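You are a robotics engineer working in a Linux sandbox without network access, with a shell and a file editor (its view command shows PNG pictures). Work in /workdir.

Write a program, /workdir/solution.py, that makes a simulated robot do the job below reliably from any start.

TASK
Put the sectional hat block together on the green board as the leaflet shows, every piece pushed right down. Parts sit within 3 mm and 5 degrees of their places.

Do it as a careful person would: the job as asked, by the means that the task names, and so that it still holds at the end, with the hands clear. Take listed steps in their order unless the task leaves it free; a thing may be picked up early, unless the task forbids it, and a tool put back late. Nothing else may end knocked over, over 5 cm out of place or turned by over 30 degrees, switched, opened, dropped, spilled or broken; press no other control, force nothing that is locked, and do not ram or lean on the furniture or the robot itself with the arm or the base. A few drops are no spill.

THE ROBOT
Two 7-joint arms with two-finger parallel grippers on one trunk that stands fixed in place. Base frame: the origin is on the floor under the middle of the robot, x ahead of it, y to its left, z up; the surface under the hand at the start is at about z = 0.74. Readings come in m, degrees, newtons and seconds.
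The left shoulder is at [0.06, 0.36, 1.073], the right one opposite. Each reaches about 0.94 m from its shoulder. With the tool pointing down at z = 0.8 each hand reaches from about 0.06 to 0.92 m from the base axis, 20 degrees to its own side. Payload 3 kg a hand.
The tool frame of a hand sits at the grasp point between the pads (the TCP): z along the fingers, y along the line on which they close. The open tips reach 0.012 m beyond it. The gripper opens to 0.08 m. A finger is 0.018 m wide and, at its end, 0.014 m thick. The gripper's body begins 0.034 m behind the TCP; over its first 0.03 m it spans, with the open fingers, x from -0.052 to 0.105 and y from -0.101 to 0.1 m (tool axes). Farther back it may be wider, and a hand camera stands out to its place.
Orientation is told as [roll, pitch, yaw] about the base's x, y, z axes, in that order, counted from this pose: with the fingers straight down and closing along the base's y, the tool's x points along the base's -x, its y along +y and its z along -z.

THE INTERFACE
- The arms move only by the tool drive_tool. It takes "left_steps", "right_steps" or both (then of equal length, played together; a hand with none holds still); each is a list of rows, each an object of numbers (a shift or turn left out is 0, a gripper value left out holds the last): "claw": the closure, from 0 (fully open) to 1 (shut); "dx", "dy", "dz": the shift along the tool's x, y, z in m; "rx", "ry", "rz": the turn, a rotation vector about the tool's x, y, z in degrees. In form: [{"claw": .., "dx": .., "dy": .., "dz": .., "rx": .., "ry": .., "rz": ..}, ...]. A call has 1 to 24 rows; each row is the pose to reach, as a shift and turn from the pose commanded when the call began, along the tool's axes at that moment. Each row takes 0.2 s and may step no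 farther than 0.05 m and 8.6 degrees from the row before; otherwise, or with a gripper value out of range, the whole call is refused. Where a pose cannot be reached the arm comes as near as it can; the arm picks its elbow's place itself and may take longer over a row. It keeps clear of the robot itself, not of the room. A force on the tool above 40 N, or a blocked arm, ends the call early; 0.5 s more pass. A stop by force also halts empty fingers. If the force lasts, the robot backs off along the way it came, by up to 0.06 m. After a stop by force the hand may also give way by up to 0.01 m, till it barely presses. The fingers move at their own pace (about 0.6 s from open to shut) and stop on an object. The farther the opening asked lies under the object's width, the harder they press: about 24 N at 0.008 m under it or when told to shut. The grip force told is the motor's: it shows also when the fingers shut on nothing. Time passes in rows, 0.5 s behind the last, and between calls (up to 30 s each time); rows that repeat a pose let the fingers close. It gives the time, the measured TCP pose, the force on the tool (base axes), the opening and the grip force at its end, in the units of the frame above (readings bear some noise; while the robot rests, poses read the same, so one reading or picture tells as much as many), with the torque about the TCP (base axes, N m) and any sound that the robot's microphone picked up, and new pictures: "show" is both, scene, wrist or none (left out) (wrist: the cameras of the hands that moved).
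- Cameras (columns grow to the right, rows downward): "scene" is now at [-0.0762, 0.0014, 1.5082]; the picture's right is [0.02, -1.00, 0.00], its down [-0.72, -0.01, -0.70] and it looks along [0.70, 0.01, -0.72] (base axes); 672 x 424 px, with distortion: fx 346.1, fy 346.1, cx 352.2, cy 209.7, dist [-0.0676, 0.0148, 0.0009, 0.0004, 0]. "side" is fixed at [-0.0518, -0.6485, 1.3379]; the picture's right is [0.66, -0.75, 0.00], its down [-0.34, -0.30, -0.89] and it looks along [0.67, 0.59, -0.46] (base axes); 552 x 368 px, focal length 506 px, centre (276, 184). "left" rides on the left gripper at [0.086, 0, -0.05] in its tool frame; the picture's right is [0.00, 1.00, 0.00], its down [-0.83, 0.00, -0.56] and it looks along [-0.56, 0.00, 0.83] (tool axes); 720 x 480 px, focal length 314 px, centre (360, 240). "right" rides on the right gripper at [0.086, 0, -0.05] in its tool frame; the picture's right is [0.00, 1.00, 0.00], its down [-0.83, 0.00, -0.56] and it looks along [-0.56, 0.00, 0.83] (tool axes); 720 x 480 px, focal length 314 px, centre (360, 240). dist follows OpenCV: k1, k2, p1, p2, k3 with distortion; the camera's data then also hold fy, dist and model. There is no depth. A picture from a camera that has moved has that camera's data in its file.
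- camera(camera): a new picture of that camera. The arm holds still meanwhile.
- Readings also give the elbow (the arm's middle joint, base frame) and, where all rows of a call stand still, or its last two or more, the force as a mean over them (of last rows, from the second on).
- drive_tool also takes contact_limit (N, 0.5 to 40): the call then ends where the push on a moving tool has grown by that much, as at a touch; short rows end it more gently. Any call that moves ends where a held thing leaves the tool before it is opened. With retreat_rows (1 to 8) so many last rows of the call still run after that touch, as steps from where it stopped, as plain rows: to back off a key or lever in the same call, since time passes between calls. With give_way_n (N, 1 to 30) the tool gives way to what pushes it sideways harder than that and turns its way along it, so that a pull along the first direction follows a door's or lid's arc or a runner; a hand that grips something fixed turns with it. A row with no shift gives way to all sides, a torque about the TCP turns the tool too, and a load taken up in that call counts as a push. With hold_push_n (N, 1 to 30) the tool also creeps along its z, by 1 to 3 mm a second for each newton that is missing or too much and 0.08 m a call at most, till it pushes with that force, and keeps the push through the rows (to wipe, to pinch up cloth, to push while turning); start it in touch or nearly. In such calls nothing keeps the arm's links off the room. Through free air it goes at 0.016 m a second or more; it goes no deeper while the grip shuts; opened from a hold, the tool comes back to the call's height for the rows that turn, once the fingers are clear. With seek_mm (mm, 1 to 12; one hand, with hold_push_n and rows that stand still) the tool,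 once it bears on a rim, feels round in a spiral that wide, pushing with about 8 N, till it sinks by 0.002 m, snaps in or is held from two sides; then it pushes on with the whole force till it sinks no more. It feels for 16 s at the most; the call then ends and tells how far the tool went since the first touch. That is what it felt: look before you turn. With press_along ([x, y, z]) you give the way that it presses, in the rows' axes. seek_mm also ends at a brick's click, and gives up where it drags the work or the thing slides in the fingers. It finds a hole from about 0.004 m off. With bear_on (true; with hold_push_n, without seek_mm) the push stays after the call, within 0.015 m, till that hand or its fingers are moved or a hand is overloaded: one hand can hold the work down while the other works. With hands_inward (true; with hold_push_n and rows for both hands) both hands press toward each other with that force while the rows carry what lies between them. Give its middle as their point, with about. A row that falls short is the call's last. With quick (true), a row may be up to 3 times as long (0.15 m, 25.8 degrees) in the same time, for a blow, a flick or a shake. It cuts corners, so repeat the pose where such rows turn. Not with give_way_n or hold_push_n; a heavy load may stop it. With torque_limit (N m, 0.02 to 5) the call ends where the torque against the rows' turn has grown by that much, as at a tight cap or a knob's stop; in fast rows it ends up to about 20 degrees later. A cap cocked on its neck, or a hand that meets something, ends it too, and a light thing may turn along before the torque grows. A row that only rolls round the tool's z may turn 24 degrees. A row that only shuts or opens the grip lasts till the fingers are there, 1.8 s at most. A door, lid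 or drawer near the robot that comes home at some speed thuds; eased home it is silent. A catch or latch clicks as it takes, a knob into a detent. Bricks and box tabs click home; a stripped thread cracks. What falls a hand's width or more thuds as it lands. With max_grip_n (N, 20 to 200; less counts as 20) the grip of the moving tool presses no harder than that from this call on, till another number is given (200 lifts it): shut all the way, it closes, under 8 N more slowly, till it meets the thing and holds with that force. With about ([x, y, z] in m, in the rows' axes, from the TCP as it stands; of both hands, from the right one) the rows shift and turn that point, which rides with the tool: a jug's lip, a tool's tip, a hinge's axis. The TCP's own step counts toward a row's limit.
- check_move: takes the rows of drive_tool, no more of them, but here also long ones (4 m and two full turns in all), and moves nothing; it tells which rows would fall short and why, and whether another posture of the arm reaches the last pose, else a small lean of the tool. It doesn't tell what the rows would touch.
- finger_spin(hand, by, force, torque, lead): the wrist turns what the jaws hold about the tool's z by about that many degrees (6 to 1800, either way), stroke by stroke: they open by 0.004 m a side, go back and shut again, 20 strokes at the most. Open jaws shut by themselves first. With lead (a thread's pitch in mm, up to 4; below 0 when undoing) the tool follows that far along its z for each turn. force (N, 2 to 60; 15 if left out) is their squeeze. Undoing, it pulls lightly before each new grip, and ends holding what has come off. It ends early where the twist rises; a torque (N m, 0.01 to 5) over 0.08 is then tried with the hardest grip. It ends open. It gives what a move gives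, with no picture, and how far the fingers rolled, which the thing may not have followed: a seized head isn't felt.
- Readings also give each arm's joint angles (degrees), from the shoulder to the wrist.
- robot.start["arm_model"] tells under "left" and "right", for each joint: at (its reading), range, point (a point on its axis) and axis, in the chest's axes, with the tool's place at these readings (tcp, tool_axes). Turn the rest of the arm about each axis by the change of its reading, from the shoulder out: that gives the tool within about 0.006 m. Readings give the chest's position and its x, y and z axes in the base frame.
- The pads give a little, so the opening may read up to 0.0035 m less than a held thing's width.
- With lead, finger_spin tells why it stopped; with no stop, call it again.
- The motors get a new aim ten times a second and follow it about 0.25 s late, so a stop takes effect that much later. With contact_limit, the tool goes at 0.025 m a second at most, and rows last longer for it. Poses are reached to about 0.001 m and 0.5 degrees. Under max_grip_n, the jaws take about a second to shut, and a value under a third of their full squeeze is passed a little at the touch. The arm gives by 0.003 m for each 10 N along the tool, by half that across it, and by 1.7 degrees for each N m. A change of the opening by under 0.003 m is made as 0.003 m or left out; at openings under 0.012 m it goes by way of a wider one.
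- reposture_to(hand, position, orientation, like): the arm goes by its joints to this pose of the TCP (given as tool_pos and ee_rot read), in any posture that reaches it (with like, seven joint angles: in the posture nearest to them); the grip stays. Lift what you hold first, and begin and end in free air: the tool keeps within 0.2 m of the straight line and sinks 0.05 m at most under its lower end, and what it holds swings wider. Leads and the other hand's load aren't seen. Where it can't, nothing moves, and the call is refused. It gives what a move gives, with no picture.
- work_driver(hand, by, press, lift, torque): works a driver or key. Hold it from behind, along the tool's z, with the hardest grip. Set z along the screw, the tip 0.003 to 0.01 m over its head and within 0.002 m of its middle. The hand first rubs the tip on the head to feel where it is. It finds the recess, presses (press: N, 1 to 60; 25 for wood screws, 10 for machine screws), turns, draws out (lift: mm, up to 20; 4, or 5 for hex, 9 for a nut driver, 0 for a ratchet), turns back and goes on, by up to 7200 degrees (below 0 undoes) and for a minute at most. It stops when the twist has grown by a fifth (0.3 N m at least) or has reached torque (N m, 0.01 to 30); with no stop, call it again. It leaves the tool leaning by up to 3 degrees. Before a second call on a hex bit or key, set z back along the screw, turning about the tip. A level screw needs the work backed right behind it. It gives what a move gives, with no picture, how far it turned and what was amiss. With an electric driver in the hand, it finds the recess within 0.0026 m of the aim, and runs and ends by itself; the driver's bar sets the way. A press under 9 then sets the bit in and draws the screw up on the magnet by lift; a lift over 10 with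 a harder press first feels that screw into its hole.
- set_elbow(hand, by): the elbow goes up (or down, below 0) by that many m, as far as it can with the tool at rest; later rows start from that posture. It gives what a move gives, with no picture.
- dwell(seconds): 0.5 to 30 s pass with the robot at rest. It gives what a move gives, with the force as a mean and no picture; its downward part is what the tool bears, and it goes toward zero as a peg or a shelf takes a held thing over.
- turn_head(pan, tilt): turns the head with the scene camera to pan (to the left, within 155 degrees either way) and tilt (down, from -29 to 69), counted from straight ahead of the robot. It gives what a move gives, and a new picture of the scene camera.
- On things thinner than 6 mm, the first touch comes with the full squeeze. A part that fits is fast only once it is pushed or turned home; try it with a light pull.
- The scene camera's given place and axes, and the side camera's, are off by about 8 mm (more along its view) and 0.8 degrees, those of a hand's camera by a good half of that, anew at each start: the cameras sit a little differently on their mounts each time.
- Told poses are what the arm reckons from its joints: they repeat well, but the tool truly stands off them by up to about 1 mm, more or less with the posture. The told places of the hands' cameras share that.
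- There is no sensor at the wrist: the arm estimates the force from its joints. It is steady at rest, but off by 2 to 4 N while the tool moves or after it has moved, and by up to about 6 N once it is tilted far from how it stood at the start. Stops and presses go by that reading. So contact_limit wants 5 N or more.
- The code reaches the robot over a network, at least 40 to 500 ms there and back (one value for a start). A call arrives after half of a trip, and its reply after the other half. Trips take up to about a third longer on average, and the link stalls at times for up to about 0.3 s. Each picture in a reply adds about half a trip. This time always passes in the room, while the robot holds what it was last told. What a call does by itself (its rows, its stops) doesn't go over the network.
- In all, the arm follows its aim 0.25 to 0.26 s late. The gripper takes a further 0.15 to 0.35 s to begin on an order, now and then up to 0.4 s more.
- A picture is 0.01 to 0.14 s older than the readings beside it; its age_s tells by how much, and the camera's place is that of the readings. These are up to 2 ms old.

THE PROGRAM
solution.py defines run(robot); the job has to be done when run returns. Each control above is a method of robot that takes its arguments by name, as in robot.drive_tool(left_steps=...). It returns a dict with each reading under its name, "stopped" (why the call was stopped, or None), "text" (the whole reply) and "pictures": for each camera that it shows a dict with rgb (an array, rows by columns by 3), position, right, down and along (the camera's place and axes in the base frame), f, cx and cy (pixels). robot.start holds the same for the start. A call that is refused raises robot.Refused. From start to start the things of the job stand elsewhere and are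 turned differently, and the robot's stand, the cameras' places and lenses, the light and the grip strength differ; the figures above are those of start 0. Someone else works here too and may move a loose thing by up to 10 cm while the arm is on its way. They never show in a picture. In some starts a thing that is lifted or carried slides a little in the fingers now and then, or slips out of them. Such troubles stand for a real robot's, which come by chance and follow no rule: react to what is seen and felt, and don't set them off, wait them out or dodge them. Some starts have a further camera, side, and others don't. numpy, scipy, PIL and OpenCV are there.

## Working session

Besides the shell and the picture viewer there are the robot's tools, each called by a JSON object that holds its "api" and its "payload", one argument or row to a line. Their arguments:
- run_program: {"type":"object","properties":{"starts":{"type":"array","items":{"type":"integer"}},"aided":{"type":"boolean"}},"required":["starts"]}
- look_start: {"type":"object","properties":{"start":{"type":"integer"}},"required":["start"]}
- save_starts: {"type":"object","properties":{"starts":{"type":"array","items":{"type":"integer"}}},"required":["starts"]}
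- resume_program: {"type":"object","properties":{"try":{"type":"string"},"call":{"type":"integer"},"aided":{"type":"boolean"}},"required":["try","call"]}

Start 0 reads:
time_s: 0.0
left_tool_pos: [0.6619, 0.2008, 1.0862]
left_ee_rot: [0.0, 0.0, 0.0]
left_force: [0.0, 0.0, 0.0]
left_ft_torque: [0.0, 0.0, 0.0]
left_opening: 0.08
left_gripper_force: 0.0
left_joint angles: [11.1, 12.4, 4.1, 100.2, -0.9, 67.4, 15.4]
left_elbow: [0.2039, 0.3261, 1.3639]
right_tool_pos: [0.4637, -0.3406, 1.0145]
right_ee_rot: [0.0, 0.0, 0.0]
right_force: [0.0, 0.0, 0.0]
right_ft_torque: [0.0, 0.0, 0.0]
right_opening: 0.08
right_gripper_force: 0.1
right_joint angles: [1.7, -20.7, 1.1, 149.5, 0.5, 51.2, 2.3]
right_elbow: [0.0249, -0.359, 1.3979]
chest position: [-0.0001, -0.0002, 1.0729]
chest axes: [[1.0, 0.0, 0.0], [0.0, 1.0, 0.0], [0.0, 0.0, 1.0]]
head pan, tilt: [0.9, 46.0]
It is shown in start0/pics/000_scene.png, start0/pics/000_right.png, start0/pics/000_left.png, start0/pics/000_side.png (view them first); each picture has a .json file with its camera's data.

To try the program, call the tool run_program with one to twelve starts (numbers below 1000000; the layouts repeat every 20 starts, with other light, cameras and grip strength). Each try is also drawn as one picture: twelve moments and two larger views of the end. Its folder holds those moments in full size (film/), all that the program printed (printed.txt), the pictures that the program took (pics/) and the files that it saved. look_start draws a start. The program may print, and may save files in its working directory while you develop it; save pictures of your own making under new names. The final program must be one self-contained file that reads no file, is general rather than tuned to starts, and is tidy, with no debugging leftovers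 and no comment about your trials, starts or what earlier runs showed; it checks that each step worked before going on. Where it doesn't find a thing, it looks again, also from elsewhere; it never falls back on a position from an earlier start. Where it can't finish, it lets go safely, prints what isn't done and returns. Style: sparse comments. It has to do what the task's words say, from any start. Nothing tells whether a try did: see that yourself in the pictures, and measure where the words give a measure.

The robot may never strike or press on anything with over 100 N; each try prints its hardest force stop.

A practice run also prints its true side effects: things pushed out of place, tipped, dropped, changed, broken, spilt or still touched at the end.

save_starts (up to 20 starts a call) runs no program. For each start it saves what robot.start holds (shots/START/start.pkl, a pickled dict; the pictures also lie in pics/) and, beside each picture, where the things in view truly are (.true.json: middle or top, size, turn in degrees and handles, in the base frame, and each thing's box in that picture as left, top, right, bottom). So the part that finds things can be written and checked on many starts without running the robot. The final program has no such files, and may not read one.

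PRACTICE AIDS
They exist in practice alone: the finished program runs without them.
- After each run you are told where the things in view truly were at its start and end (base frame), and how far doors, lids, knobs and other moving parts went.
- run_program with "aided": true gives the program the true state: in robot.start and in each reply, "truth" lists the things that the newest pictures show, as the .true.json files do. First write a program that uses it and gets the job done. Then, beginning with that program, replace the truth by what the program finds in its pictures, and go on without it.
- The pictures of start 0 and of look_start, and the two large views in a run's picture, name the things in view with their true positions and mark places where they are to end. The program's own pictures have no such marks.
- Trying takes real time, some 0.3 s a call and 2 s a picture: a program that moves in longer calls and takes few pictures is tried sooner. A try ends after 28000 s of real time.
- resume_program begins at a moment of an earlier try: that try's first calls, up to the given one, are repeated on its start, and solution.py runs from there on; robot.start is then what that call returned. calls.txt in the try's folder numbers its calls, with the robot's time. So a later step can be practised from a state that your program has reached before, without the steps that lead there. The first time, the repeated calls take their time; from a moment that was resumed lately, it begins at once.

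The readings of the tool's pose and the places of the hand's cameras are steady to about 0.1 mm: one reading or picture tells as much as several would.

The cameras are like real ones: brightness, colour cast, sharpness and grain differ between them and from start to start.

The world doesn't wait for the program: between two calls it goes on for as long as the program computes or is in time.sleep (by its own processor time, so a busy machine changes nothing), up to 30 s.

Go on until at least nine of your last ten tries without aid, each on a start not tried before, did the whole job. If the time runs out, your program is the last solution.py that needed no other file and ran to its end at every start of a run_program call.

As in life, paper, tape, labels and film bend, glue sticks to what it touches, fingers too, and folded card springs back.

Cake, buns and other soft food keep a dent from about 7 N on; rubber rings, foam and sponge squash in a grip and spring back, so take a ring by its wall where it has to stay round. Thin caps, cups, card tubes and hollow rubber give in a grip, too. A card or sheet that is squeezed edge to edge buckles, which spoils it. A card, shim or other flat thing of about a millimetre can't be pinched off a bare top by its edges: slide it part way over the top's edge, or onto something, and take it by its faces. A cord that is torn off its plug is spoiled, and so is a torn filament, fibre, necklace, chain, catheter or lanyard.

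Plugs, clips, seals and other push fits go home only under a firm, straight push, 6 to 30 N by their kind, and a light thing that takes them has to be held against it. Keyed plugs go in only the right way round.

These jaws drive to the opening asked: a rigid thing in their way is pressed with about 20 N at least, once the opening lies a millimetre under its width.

```bash
cd /workdir; ls -laR . | head -50; cat start0/pics/*.json; nproc; free -g; python3 -V
```

```text
.:
total 16
drwxr-xr-x  4 agent agent 4096 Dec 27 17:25 .
drwxr-xr-x 22 root  root  4096 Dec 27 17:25 ..
drwxr-xr-x  2 agent agent 4096 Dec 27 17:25 pics
drwxr-xr-x  3 agent agent 4096 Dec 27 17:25 start0

./pics:
total 8
drwxr-xr-x 2 agent agent 4096 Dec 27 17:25 .
drwxr-xr-x 4 agent agent 4096 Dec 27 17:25 ..

./start0:
total 12
drwxr-xr-x 3 agent agent 4096 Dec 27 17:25 .
drwxr-xr-x 4 agent agent 4096 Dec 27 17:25 ..
drwxr-xr-x 2 agent agent 4096 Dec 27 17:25 pics

./start0/pics:
total 1688
drwxr-xr-x 2 agent agent   4096 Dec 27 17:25 .
drwxr-xr-x 3 agent agent   4096 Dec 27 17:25 ..
-rw-r--r-- 1 agent agent    195 Jan  1  1970 000_left.json
-rw-r--r-- 1 agent agent 535480 Jan  1  1970 000_left.png
-rw-r--r-- 1 agent agent    198 Jan  1  1970 000_right.json
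-rw-r--r-- 1 agent agent 385284 Jan  1  1970 000_right.png
-rw-r--r-- 1 agent agent    277 Jan  1  1970 000_scene.json
-rw-r--r-- 1 agent agent 410636 Jan  1  1970 000_scene.png
-rw-r--r-- 1 agent agent    198 Jan  1  1970 000_side.json
-rw-r--r-- 1 agent agent 362724 Jan  1  1970 000_side.png
{"position": [0.576, 0.2009, 1.1355], "right": [-0.0002, 1.0, -0.0022], "down": [0.8269, 0.0013, 0.5622], "along": [0.5622, -0.0017, -0.8269], "f": 313.5, "cx": 360.0, "cy": 240.0, "age_s": 0.11}{"position": [0.3769, -0.3404, 1.0642], "right": [-0.0007, 1.0, -0.0016], "down": [0.8273, 0.0015, 0.5618], "along": [0.5618, -0.0009, -0.8273], "f": 313.5, "cx": 360.0, "cy": 240.0, "age_s": 0.093}{"position": [-0.0762, 0.0014, 1.5082], "right": [0.0154, -0.9999, 0.0], "down": [-0.7187, -0.0111, -0.6953], "along": [0.6952, 0.0107, -0.7187], "f": 346.1, "cx": 352.2, "cy": 209.7, "fy": 346.1, "dist": [-0.0676, 0.0148, 0.0009, 0.0004, 0], "model": "radial", "age_s": 0.085}{"position": [-0.0518, -0.6485, 1.3379], "right": [0.6608, -0.7505, 0.0], "down": [-0.3445, -0.3033, -0.8884], "along": [0.6668, 0.5871, -0.459], "f": 505.5, "cx": 276.0, "cy": 184.0, "age_s": 0.09}2
               total        used        free      shared  buff/cache   available
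Mem:               3           0           3           0           0           3
Swap:              0           0           0
Python 3.13.15
```

View /workdir/start0/pics/000_scene.png

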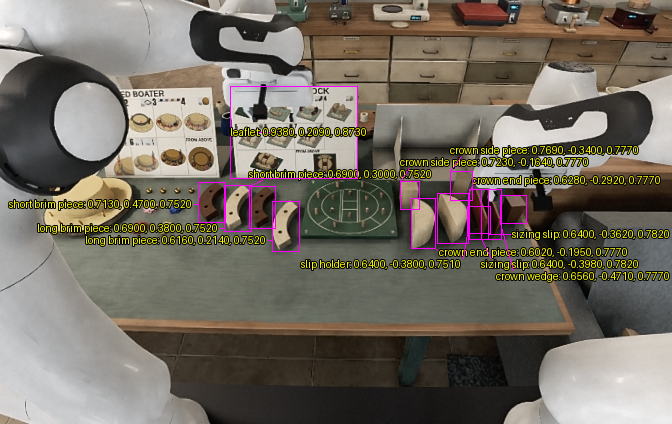

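View /workdir/start0/pics/000_right.png

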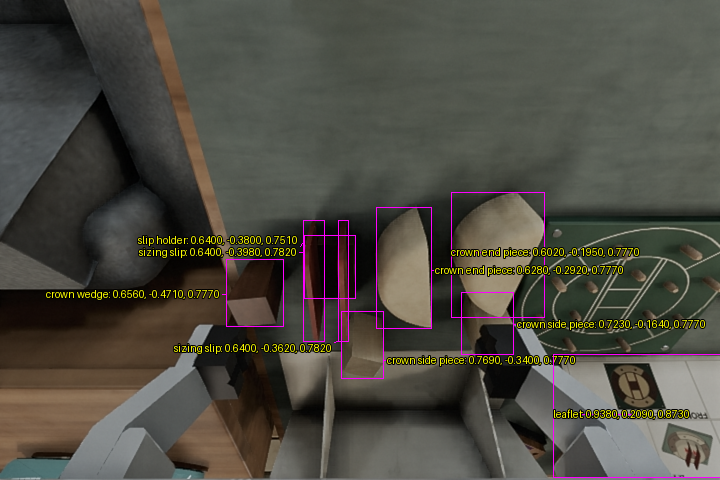

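View /workdir/start0/pics/000_left.png

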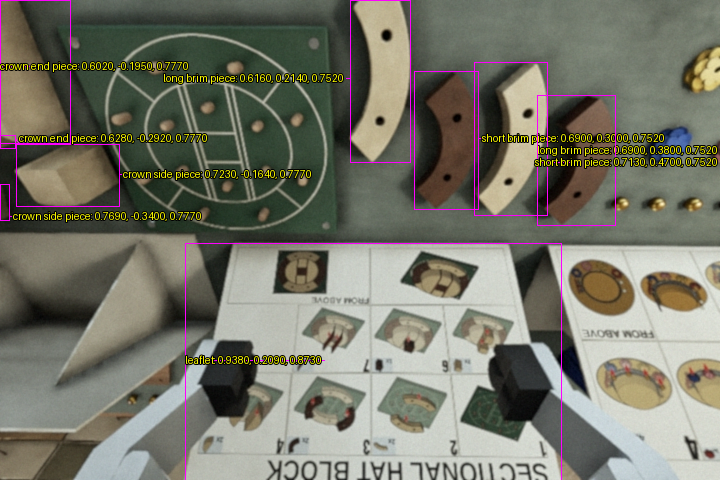

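View /workdir/start0/pics/000_side.png

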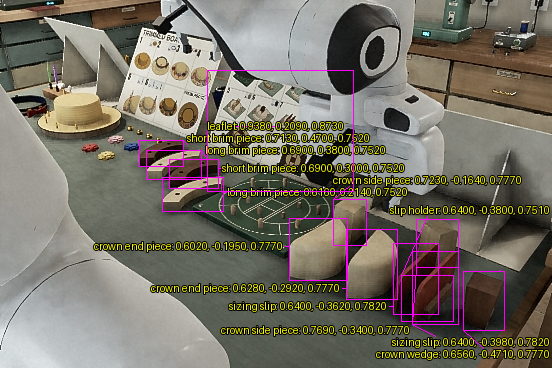

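{"api": "save_starts", "payload": {
  "starts": [0,1,2,3,4,5,6,7,8,9,10,11,12,13,14,15,16,17,18,19]
}}

```text
shots/0: start.pkl, pics/000_scene.true.json, pics/000_right.true.json, pics/000_left.true.json, pics/000_side.true.json
shots/1: start.pkl, pics/000_scene.true.json, pics/000_right.true.json, pics/000_left.true.json, pics/000_side.true.json
shots/2: start.pkl, pics/000_scene.true.json, pics/000_right.true.json, pics/000_left.true.json, pics/000_side.true.json
shots/3: start.pkl, pics/000_scene.true.json, pics/000_right.true.json, pics/000_left.true.json, pics/000_side.true.json
shots/4: start.pkl, pics/000_scene.true.json, pics/000_right.true.json, pics/000_left.true.json, pics/000_side.true.json
shots/5: start.pkl, pics/000_scene.true.json, pics/000_right.true.json, pics/000_left.true.json, pics/000_side.true.json
shots/6: start.pkl, pics/000_scene.true.json, pics/000_right.true.json, pics/000_left.true.json, pics/000_side.true.json
shots/7: start.pkl, pics/000_scene.true.json, pics/000_right.true.json, pics/000_left.true.json, pics/000_side.true.json
shots/8: start.pkl, pics/000_scene.true.json, pics/000_right.true.json, pics/000_left.true.json, pics/000_side.true.json
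shots/9: start.pkl, pics/000_scene.true.json, pics/000_right.true.json, pics/000_left.true.json, pics/000_side.true.json
shots/10: start.pkl, pics/000_scene.true.json, pics/000_right.true.json, pics/000_left.true.json, pics/000_side.true.json
shots/11: start.pkl, pics/000_scene.true.json, pics/000_right.true.json, pics/000_left.true.json, pics/000_side.true.json
shots/12: start.pkl, pics/000_scene.true.json, pics/000_right.true.json, pics/000_left.true.json, pics/000_side.true.json
shots/13: start.pkl, pics/000_scene.true.json, pics/000_right.true.json, pics/000_left.true.json, pics/000_side.true.json
shots/14: start.pkl, pics/000_scene.true.json, pics/000_right.true.json, pics/000_left.true.json, pics/000_side.true.json
shots/15: start.pkl, pics/000_scene.true.json, pics/000_right.true.json, pics/000_left.true.json, pics/000_side.true.json
shots/16: start.pkl, pics/000_scene.true.json, pics/000_right.true.json, pics/000_left.true.json, pics/000_side.true.json
shots/17: start.pkl, pics/000_scene.true.json, pics/000_right.true.json, pics/000_left.true.json, pics/000_side.true.json
shots/18: start.pkl, pics/000_scene.true.json, pics/000_right.true.json, pics/000_left.true.json, pics/000_side.true.json
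shots/19: start.pkl, pics/000_scene.true.json, pics/000_right.true.json, pics/000_left.true.json, pics/000_side.true.json
```

```bash
cd /workdir; ls shots/0 shots/0/pics; cat shots/0/pics/000_scene.true.json; echo; python3 -c "
import pickle
s=pickle.load(open('shots/0/start.pkl','rb'))
for k,v in s.items():
    if k=='pictures':
        for c,p in v.items(): print(c,{a:(b if a!='rgb' else b.shape) for a,b in p.items()})
    else: print(k,':',v)
"; pip list 2>/dev/null
```

```text
shots/0:
pics
start.pkl

shots/0/pics:
000_left.json
000_left.png
000_left.true.json
000_right.json
000_right.png
000_right.true.json
000_scene.json
000_scene.png
000_scene.true.json
000_side.json
000_side.png
000_side.true.json
{"time_s": 0.0, "things": [{"name": "long brim piece", "centre": [0.616, 0.214, 0.752], "size": [0.183, 0.062, 0.024], "yaw": -2.0, "tilt": 0, "foot_top_z": [0.74, 0.764], "box": [272, 201, 299, 251]}, {"name": "short brim piece", "centre": [0.69, 0.3, 0.752], "size": [0.066, 0.163, 0.024], "yaw": 90.0, "tilt": 0, "foot_top_z": [0.74, 0.764], "box": [249, 186, 275, 228]}, {"name": "crown end piece", "centre": [0.602, -0.195, 0.777], "size": [0.058, 0.139, 0.075], "yaw": -95.0, "tilt": 0, "foot_top_z": [0.74, 0.815], "box": [411, 198, 435, 248]}, {"name": "crown side piece", "centre": [0.723, -0.164, 0.777], "size": [0.046, 0.054, 0.075], "yaw": -88.0, "tilt": 0, "foot_top_z": [0.74, 0.815], "box": [400, 181, 419, 209]}, {"name": "sizing slip", "centre": [0.64, -0.362, 0.782], "size": [0.006, 0.143, 0.075], "yaw": -90.0, "tilt": 0, "foot_top_z": [0.745, 0.82], "box": [469, 189, 488, 239]}, {"name": "long brim piece", "centre": [0.69, 0.38, 0.752], "size": [0.183, 0.062, 0.024], "yaw": 0.0, "tilt": 0, "foot_top_z": [0.74, 0.764], "box": [224, 185, 251, 231]}, {"name":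 "short brim piece", "centre": [0.713, 0.47, 0.752], "size": [0.066, 0.163, 0.024], "yaw": 95.0, "tilt": 0, "foot_top_z": [0.74, 0.764], "box": [198, 182, 225, 222]}, {"name": "crown end piece", "centre": [0.628, -0.292, 0.777], "size": [0.058, 0.139, 0.075], "yaw": -81.0, "tilt": 0, "foot_top_z": [0.74, 0.815], "box": [437, 193, 468, 243]}, {"name": "crown side piece", "centre": [0.769, -0.34, 0.777], "size": [0.046, 0.054, 0.075], "yaw": -111.0, "tilt": 0, "foot_top_z": [0.74, 0.815], "box": [450, 171, 472, 200]}, {"name": "sizing slip", "centre": [0.64, -0.398, 0.782], "size": [0.006, 0.143, 0.075], "yaw": -90.0, "tilt": 0, "foot_top_z": [0.745, 0.82], "box": [481, 189, 501, 239]}, {"name": "crown wedge", "centre": [0.656, -0.471, 0.777], "size": [0.046, 0.048, 0.075], "yaw": 7.0, "tilt": 0, "foot_top_z": [0.74, 0.815], "box": [500, 195, 526, 223]}, {"name": "slip holder", "centre": [0.64, -0.38, 0.751], "size": [0.062, 0.09, 0.022], "yaw": -90.0, "tilt": 0, "foot_top_z": [0.74, 0.762], "box": [467, 206, 490, 233]}, {"name": "leaflet", "centre": [0.938, 0.209, 0.873], "size": [0.42, 0.193, 0.265], "yaw": -89.0, "tilt": 0, "foot_top_z": [0.74, 1.005], "box": [230, 86, 357, 178]}]}
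stopped : None
text : time_s: 0.0
left_tool_pos: [0.6619, 0.2008, 1.0862]
left_ee_rot: [0.0, 0.0, 0.0]
left_force: [0.0, 0.0, 0.0]
left_ft_torque: [0.0, 0.0, 0.0]
left_opening: 0.08
left_gripper_force: 0.0
left_joint angles: [11.1, 12.4, 4.1, 100.2, -0.9, 67.4, 15.4]
left_elbow: [0.2039, 0.3261, 1.3639]
right_tool_pos: [0.4637, -0.3406, 1.0145]
right_ee_rot: [0.0, 0.0, 0.0]
right_force: [0.0, 0.0, 0.0]
right_ft_torque: [0.0, 0.0, 0.0]
right_opening: 0.08
right_gripper_force: 0.1
right_joint angles: [1.7, -20.7, 1.1, 149.5, 0.5, 51.2, 2.3]
right_elbow: [0.0249, -0.359, 1.3979]
chest position: [-0.0001, -0.0002, 1.0729]
chest axes: [[1.0, 0.0, 0.0], [0.0, 1.0, 0.0], [0.0, 0.0, 1.0]]
head pan, tilt: [0.9, 46.0]
time_s : 0.0
left_tool_pos : [0.6619, 0.2008, 1.0862]
left_ee_rot : [0.0, 0.0, 0.0]
left_force : [0.0, 0.0, 0.0]
left_ft_torque : [0.0, 0.0, 0.0]
left_opening : 0.08
left_gripper_force : 0.0
left_joint angles : [11.1, 12.4, 4.1, 100.2, -0.9, 67.4, 15.4]
left_elbow : [0.2039, 0.3261, 1.3639]
right_tool_pos : [0.4637, -0.3406, 1.0145]
right_ee_rot : [0.0, 0.0, 0.0]
right_force : [0.0, 0.0, 0.0]
right_ft_torque : [0.0, 0.0, 0.0]
right_opening : 0.08
right_gripper_force : 0.1
right_joint angles : [1.7, -20.7, 1.1, 149.5, 0.5, 51.2, 2.3]
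right_elbow : [0.0249, -0.359, 1.3979]
chest position : [-0.0001, -0.0002, 1.0729]
chest axes : [[1.0, 0.0, 0.0], [0.0, 1.0, 0.0], [0.0, 0.0, 1.0]]
head pan, tilt : [0.9, 46.0]
scene {'position': array([-7.6200e-02,  1.4000e-03,  1.5082e+00]), 'right': array([ 0.0154, -0.9999,  0.    ]), 'down': array([-0.7187, -0.0111, -0.6953]), 'along': array([ 0.6952,  0.0107, -0.7187]), 'f': 346.1, 'cx': 352.2, 'cy': 209.7, 'fy': 346.1, 'dist': array([-0.0676,  0.0148,  0.0009,  0.0004,  0.    ]), 'model': 'radial', 'age_s': 0.085, 'rgb': (424, 672, 3)}
right {'position': array([ 0.3769, -0.3404,  1.0642]), 'right': array([-7.0e-04,  1.0e+00, -1.6e-03]), 'down': array([0.8273, 0.0015, 0.5618]), 'along': array([ 0.5618, -0.0009, -0.8273]), 'f': 313.5, 'cx': 360.0, 'cy': 240.0, 'age_s': 0.093, 'rgb': (480, 720, 3)}
left {'position': array([0.576 , 0.2009, 1.1355]), 'right': array([-2.0e-04,  1.0e+00, -2.2e-03]), 'down': array([0.8269, 0.0013, 0.5622]), 'along': array([ 0.5622, -0.0017, -0.8269]), 'f': 313.5, 'cx': 360.0, 'cy': 240.0, 'age_s': 0.11, 'rgb': (480, 720, 3)}
side {'position': array([-0.0518, -0.6485,  1.3379]), 'right': array([ 0.6608, -0.7505,  0.    ]), 'down': array([-0.3445, -0.3033, -0.8884]), 'along': array([ 0.6668,  0.5871, -0.459 ]), 'f': 505.5, 'cx': 276.0, 'cy': 184.0, 'age_s': 0.09, 'rgb': (368, 552, 3)}
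arm_model : {'left': {'at': [11.12, 12.39, 4.05, 100.17, -0.93, 67.44, 15.41], 'range': [[-164.0, 164.0], [-99.0, 99.0], [-164.0, 164.0], [6.0, 174.0], [-164.0, 164.0], [-33.0, 179.0], [-209.0, 119.0]], 'point': [[0.06, 0.36, 0.0], [0.06, 0.36, 0.0], [0.1265, 0.3469, 0.3086], [0.2043, 0.3257, 0.291], [0.577, 0.2242, 0.2201], [0.577, 0.2242, 0.2201], [0.6619, 0.2007, 0.1131]], 'axis': [[0.0, 0.0, -1.0], [0.1929, 0.9812, 0.0], [-0.2105, 0.0414, -0.9767], [0.2601, 0.9655, -0.0152], [-0.8904, 0.2459, 0.3831], [0.2662, 0.9639, -0.0001], [-0.0005, 0.0003, 1.0]], 'slides': [False, False, False, False, False, False, False], 'tcp': [0.6619, 0.2007, 0.0131], 'tool_axes': [[-1.0, 0.0004, -0.0005], [0.0004, 1.0, -0.0003], [0.0005, -0.0003, -1.0]]}, 'right': {'at': [1.65, -20.75, 1.08, 149.51, 0.52, 51.24, 2.33], 'range': [[-164.0, 164.0], [-99.0, 99.0], [-164.0, 164.0], [6.0, 174.0], [-164.0, 164.0], [-33.0, 179.0], [-209.0, 119.0]], 'point': [[0.06, -0.36, 0.0], [0.06, -0.36, 0.0], [-0.0519, -0.3632, 0.2955], [0.0252, -0.3594, 0.3247], [0.3759, -0.3443, 0.1486], [0.3759, -0.3443, 0.1486], [0.4638, -0.3407, 0.0416]], 'axis': [[0.0, 0.0, 1.0], [-0.0288, 0.9996, 0.0], [-0.3541, -0.0102, 0.9351], [-0.0465, 0.9989, -0.0067], [0.779, 0.0321, -0.6262], [-0.0408, 0.9992, 0.0004], [-0.0001, 0.0004, -1.0]], 'slides': [False, False, False, False, False, False, False], 'tcp': [0.4638, -0.3406, -0.0584], 'tool_axes': [[-1.0, -0.0002, 0.0001], [-0.0002, 1.0, 0.0004], [-0.0001, 0.0004, -1.0]]}}
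```

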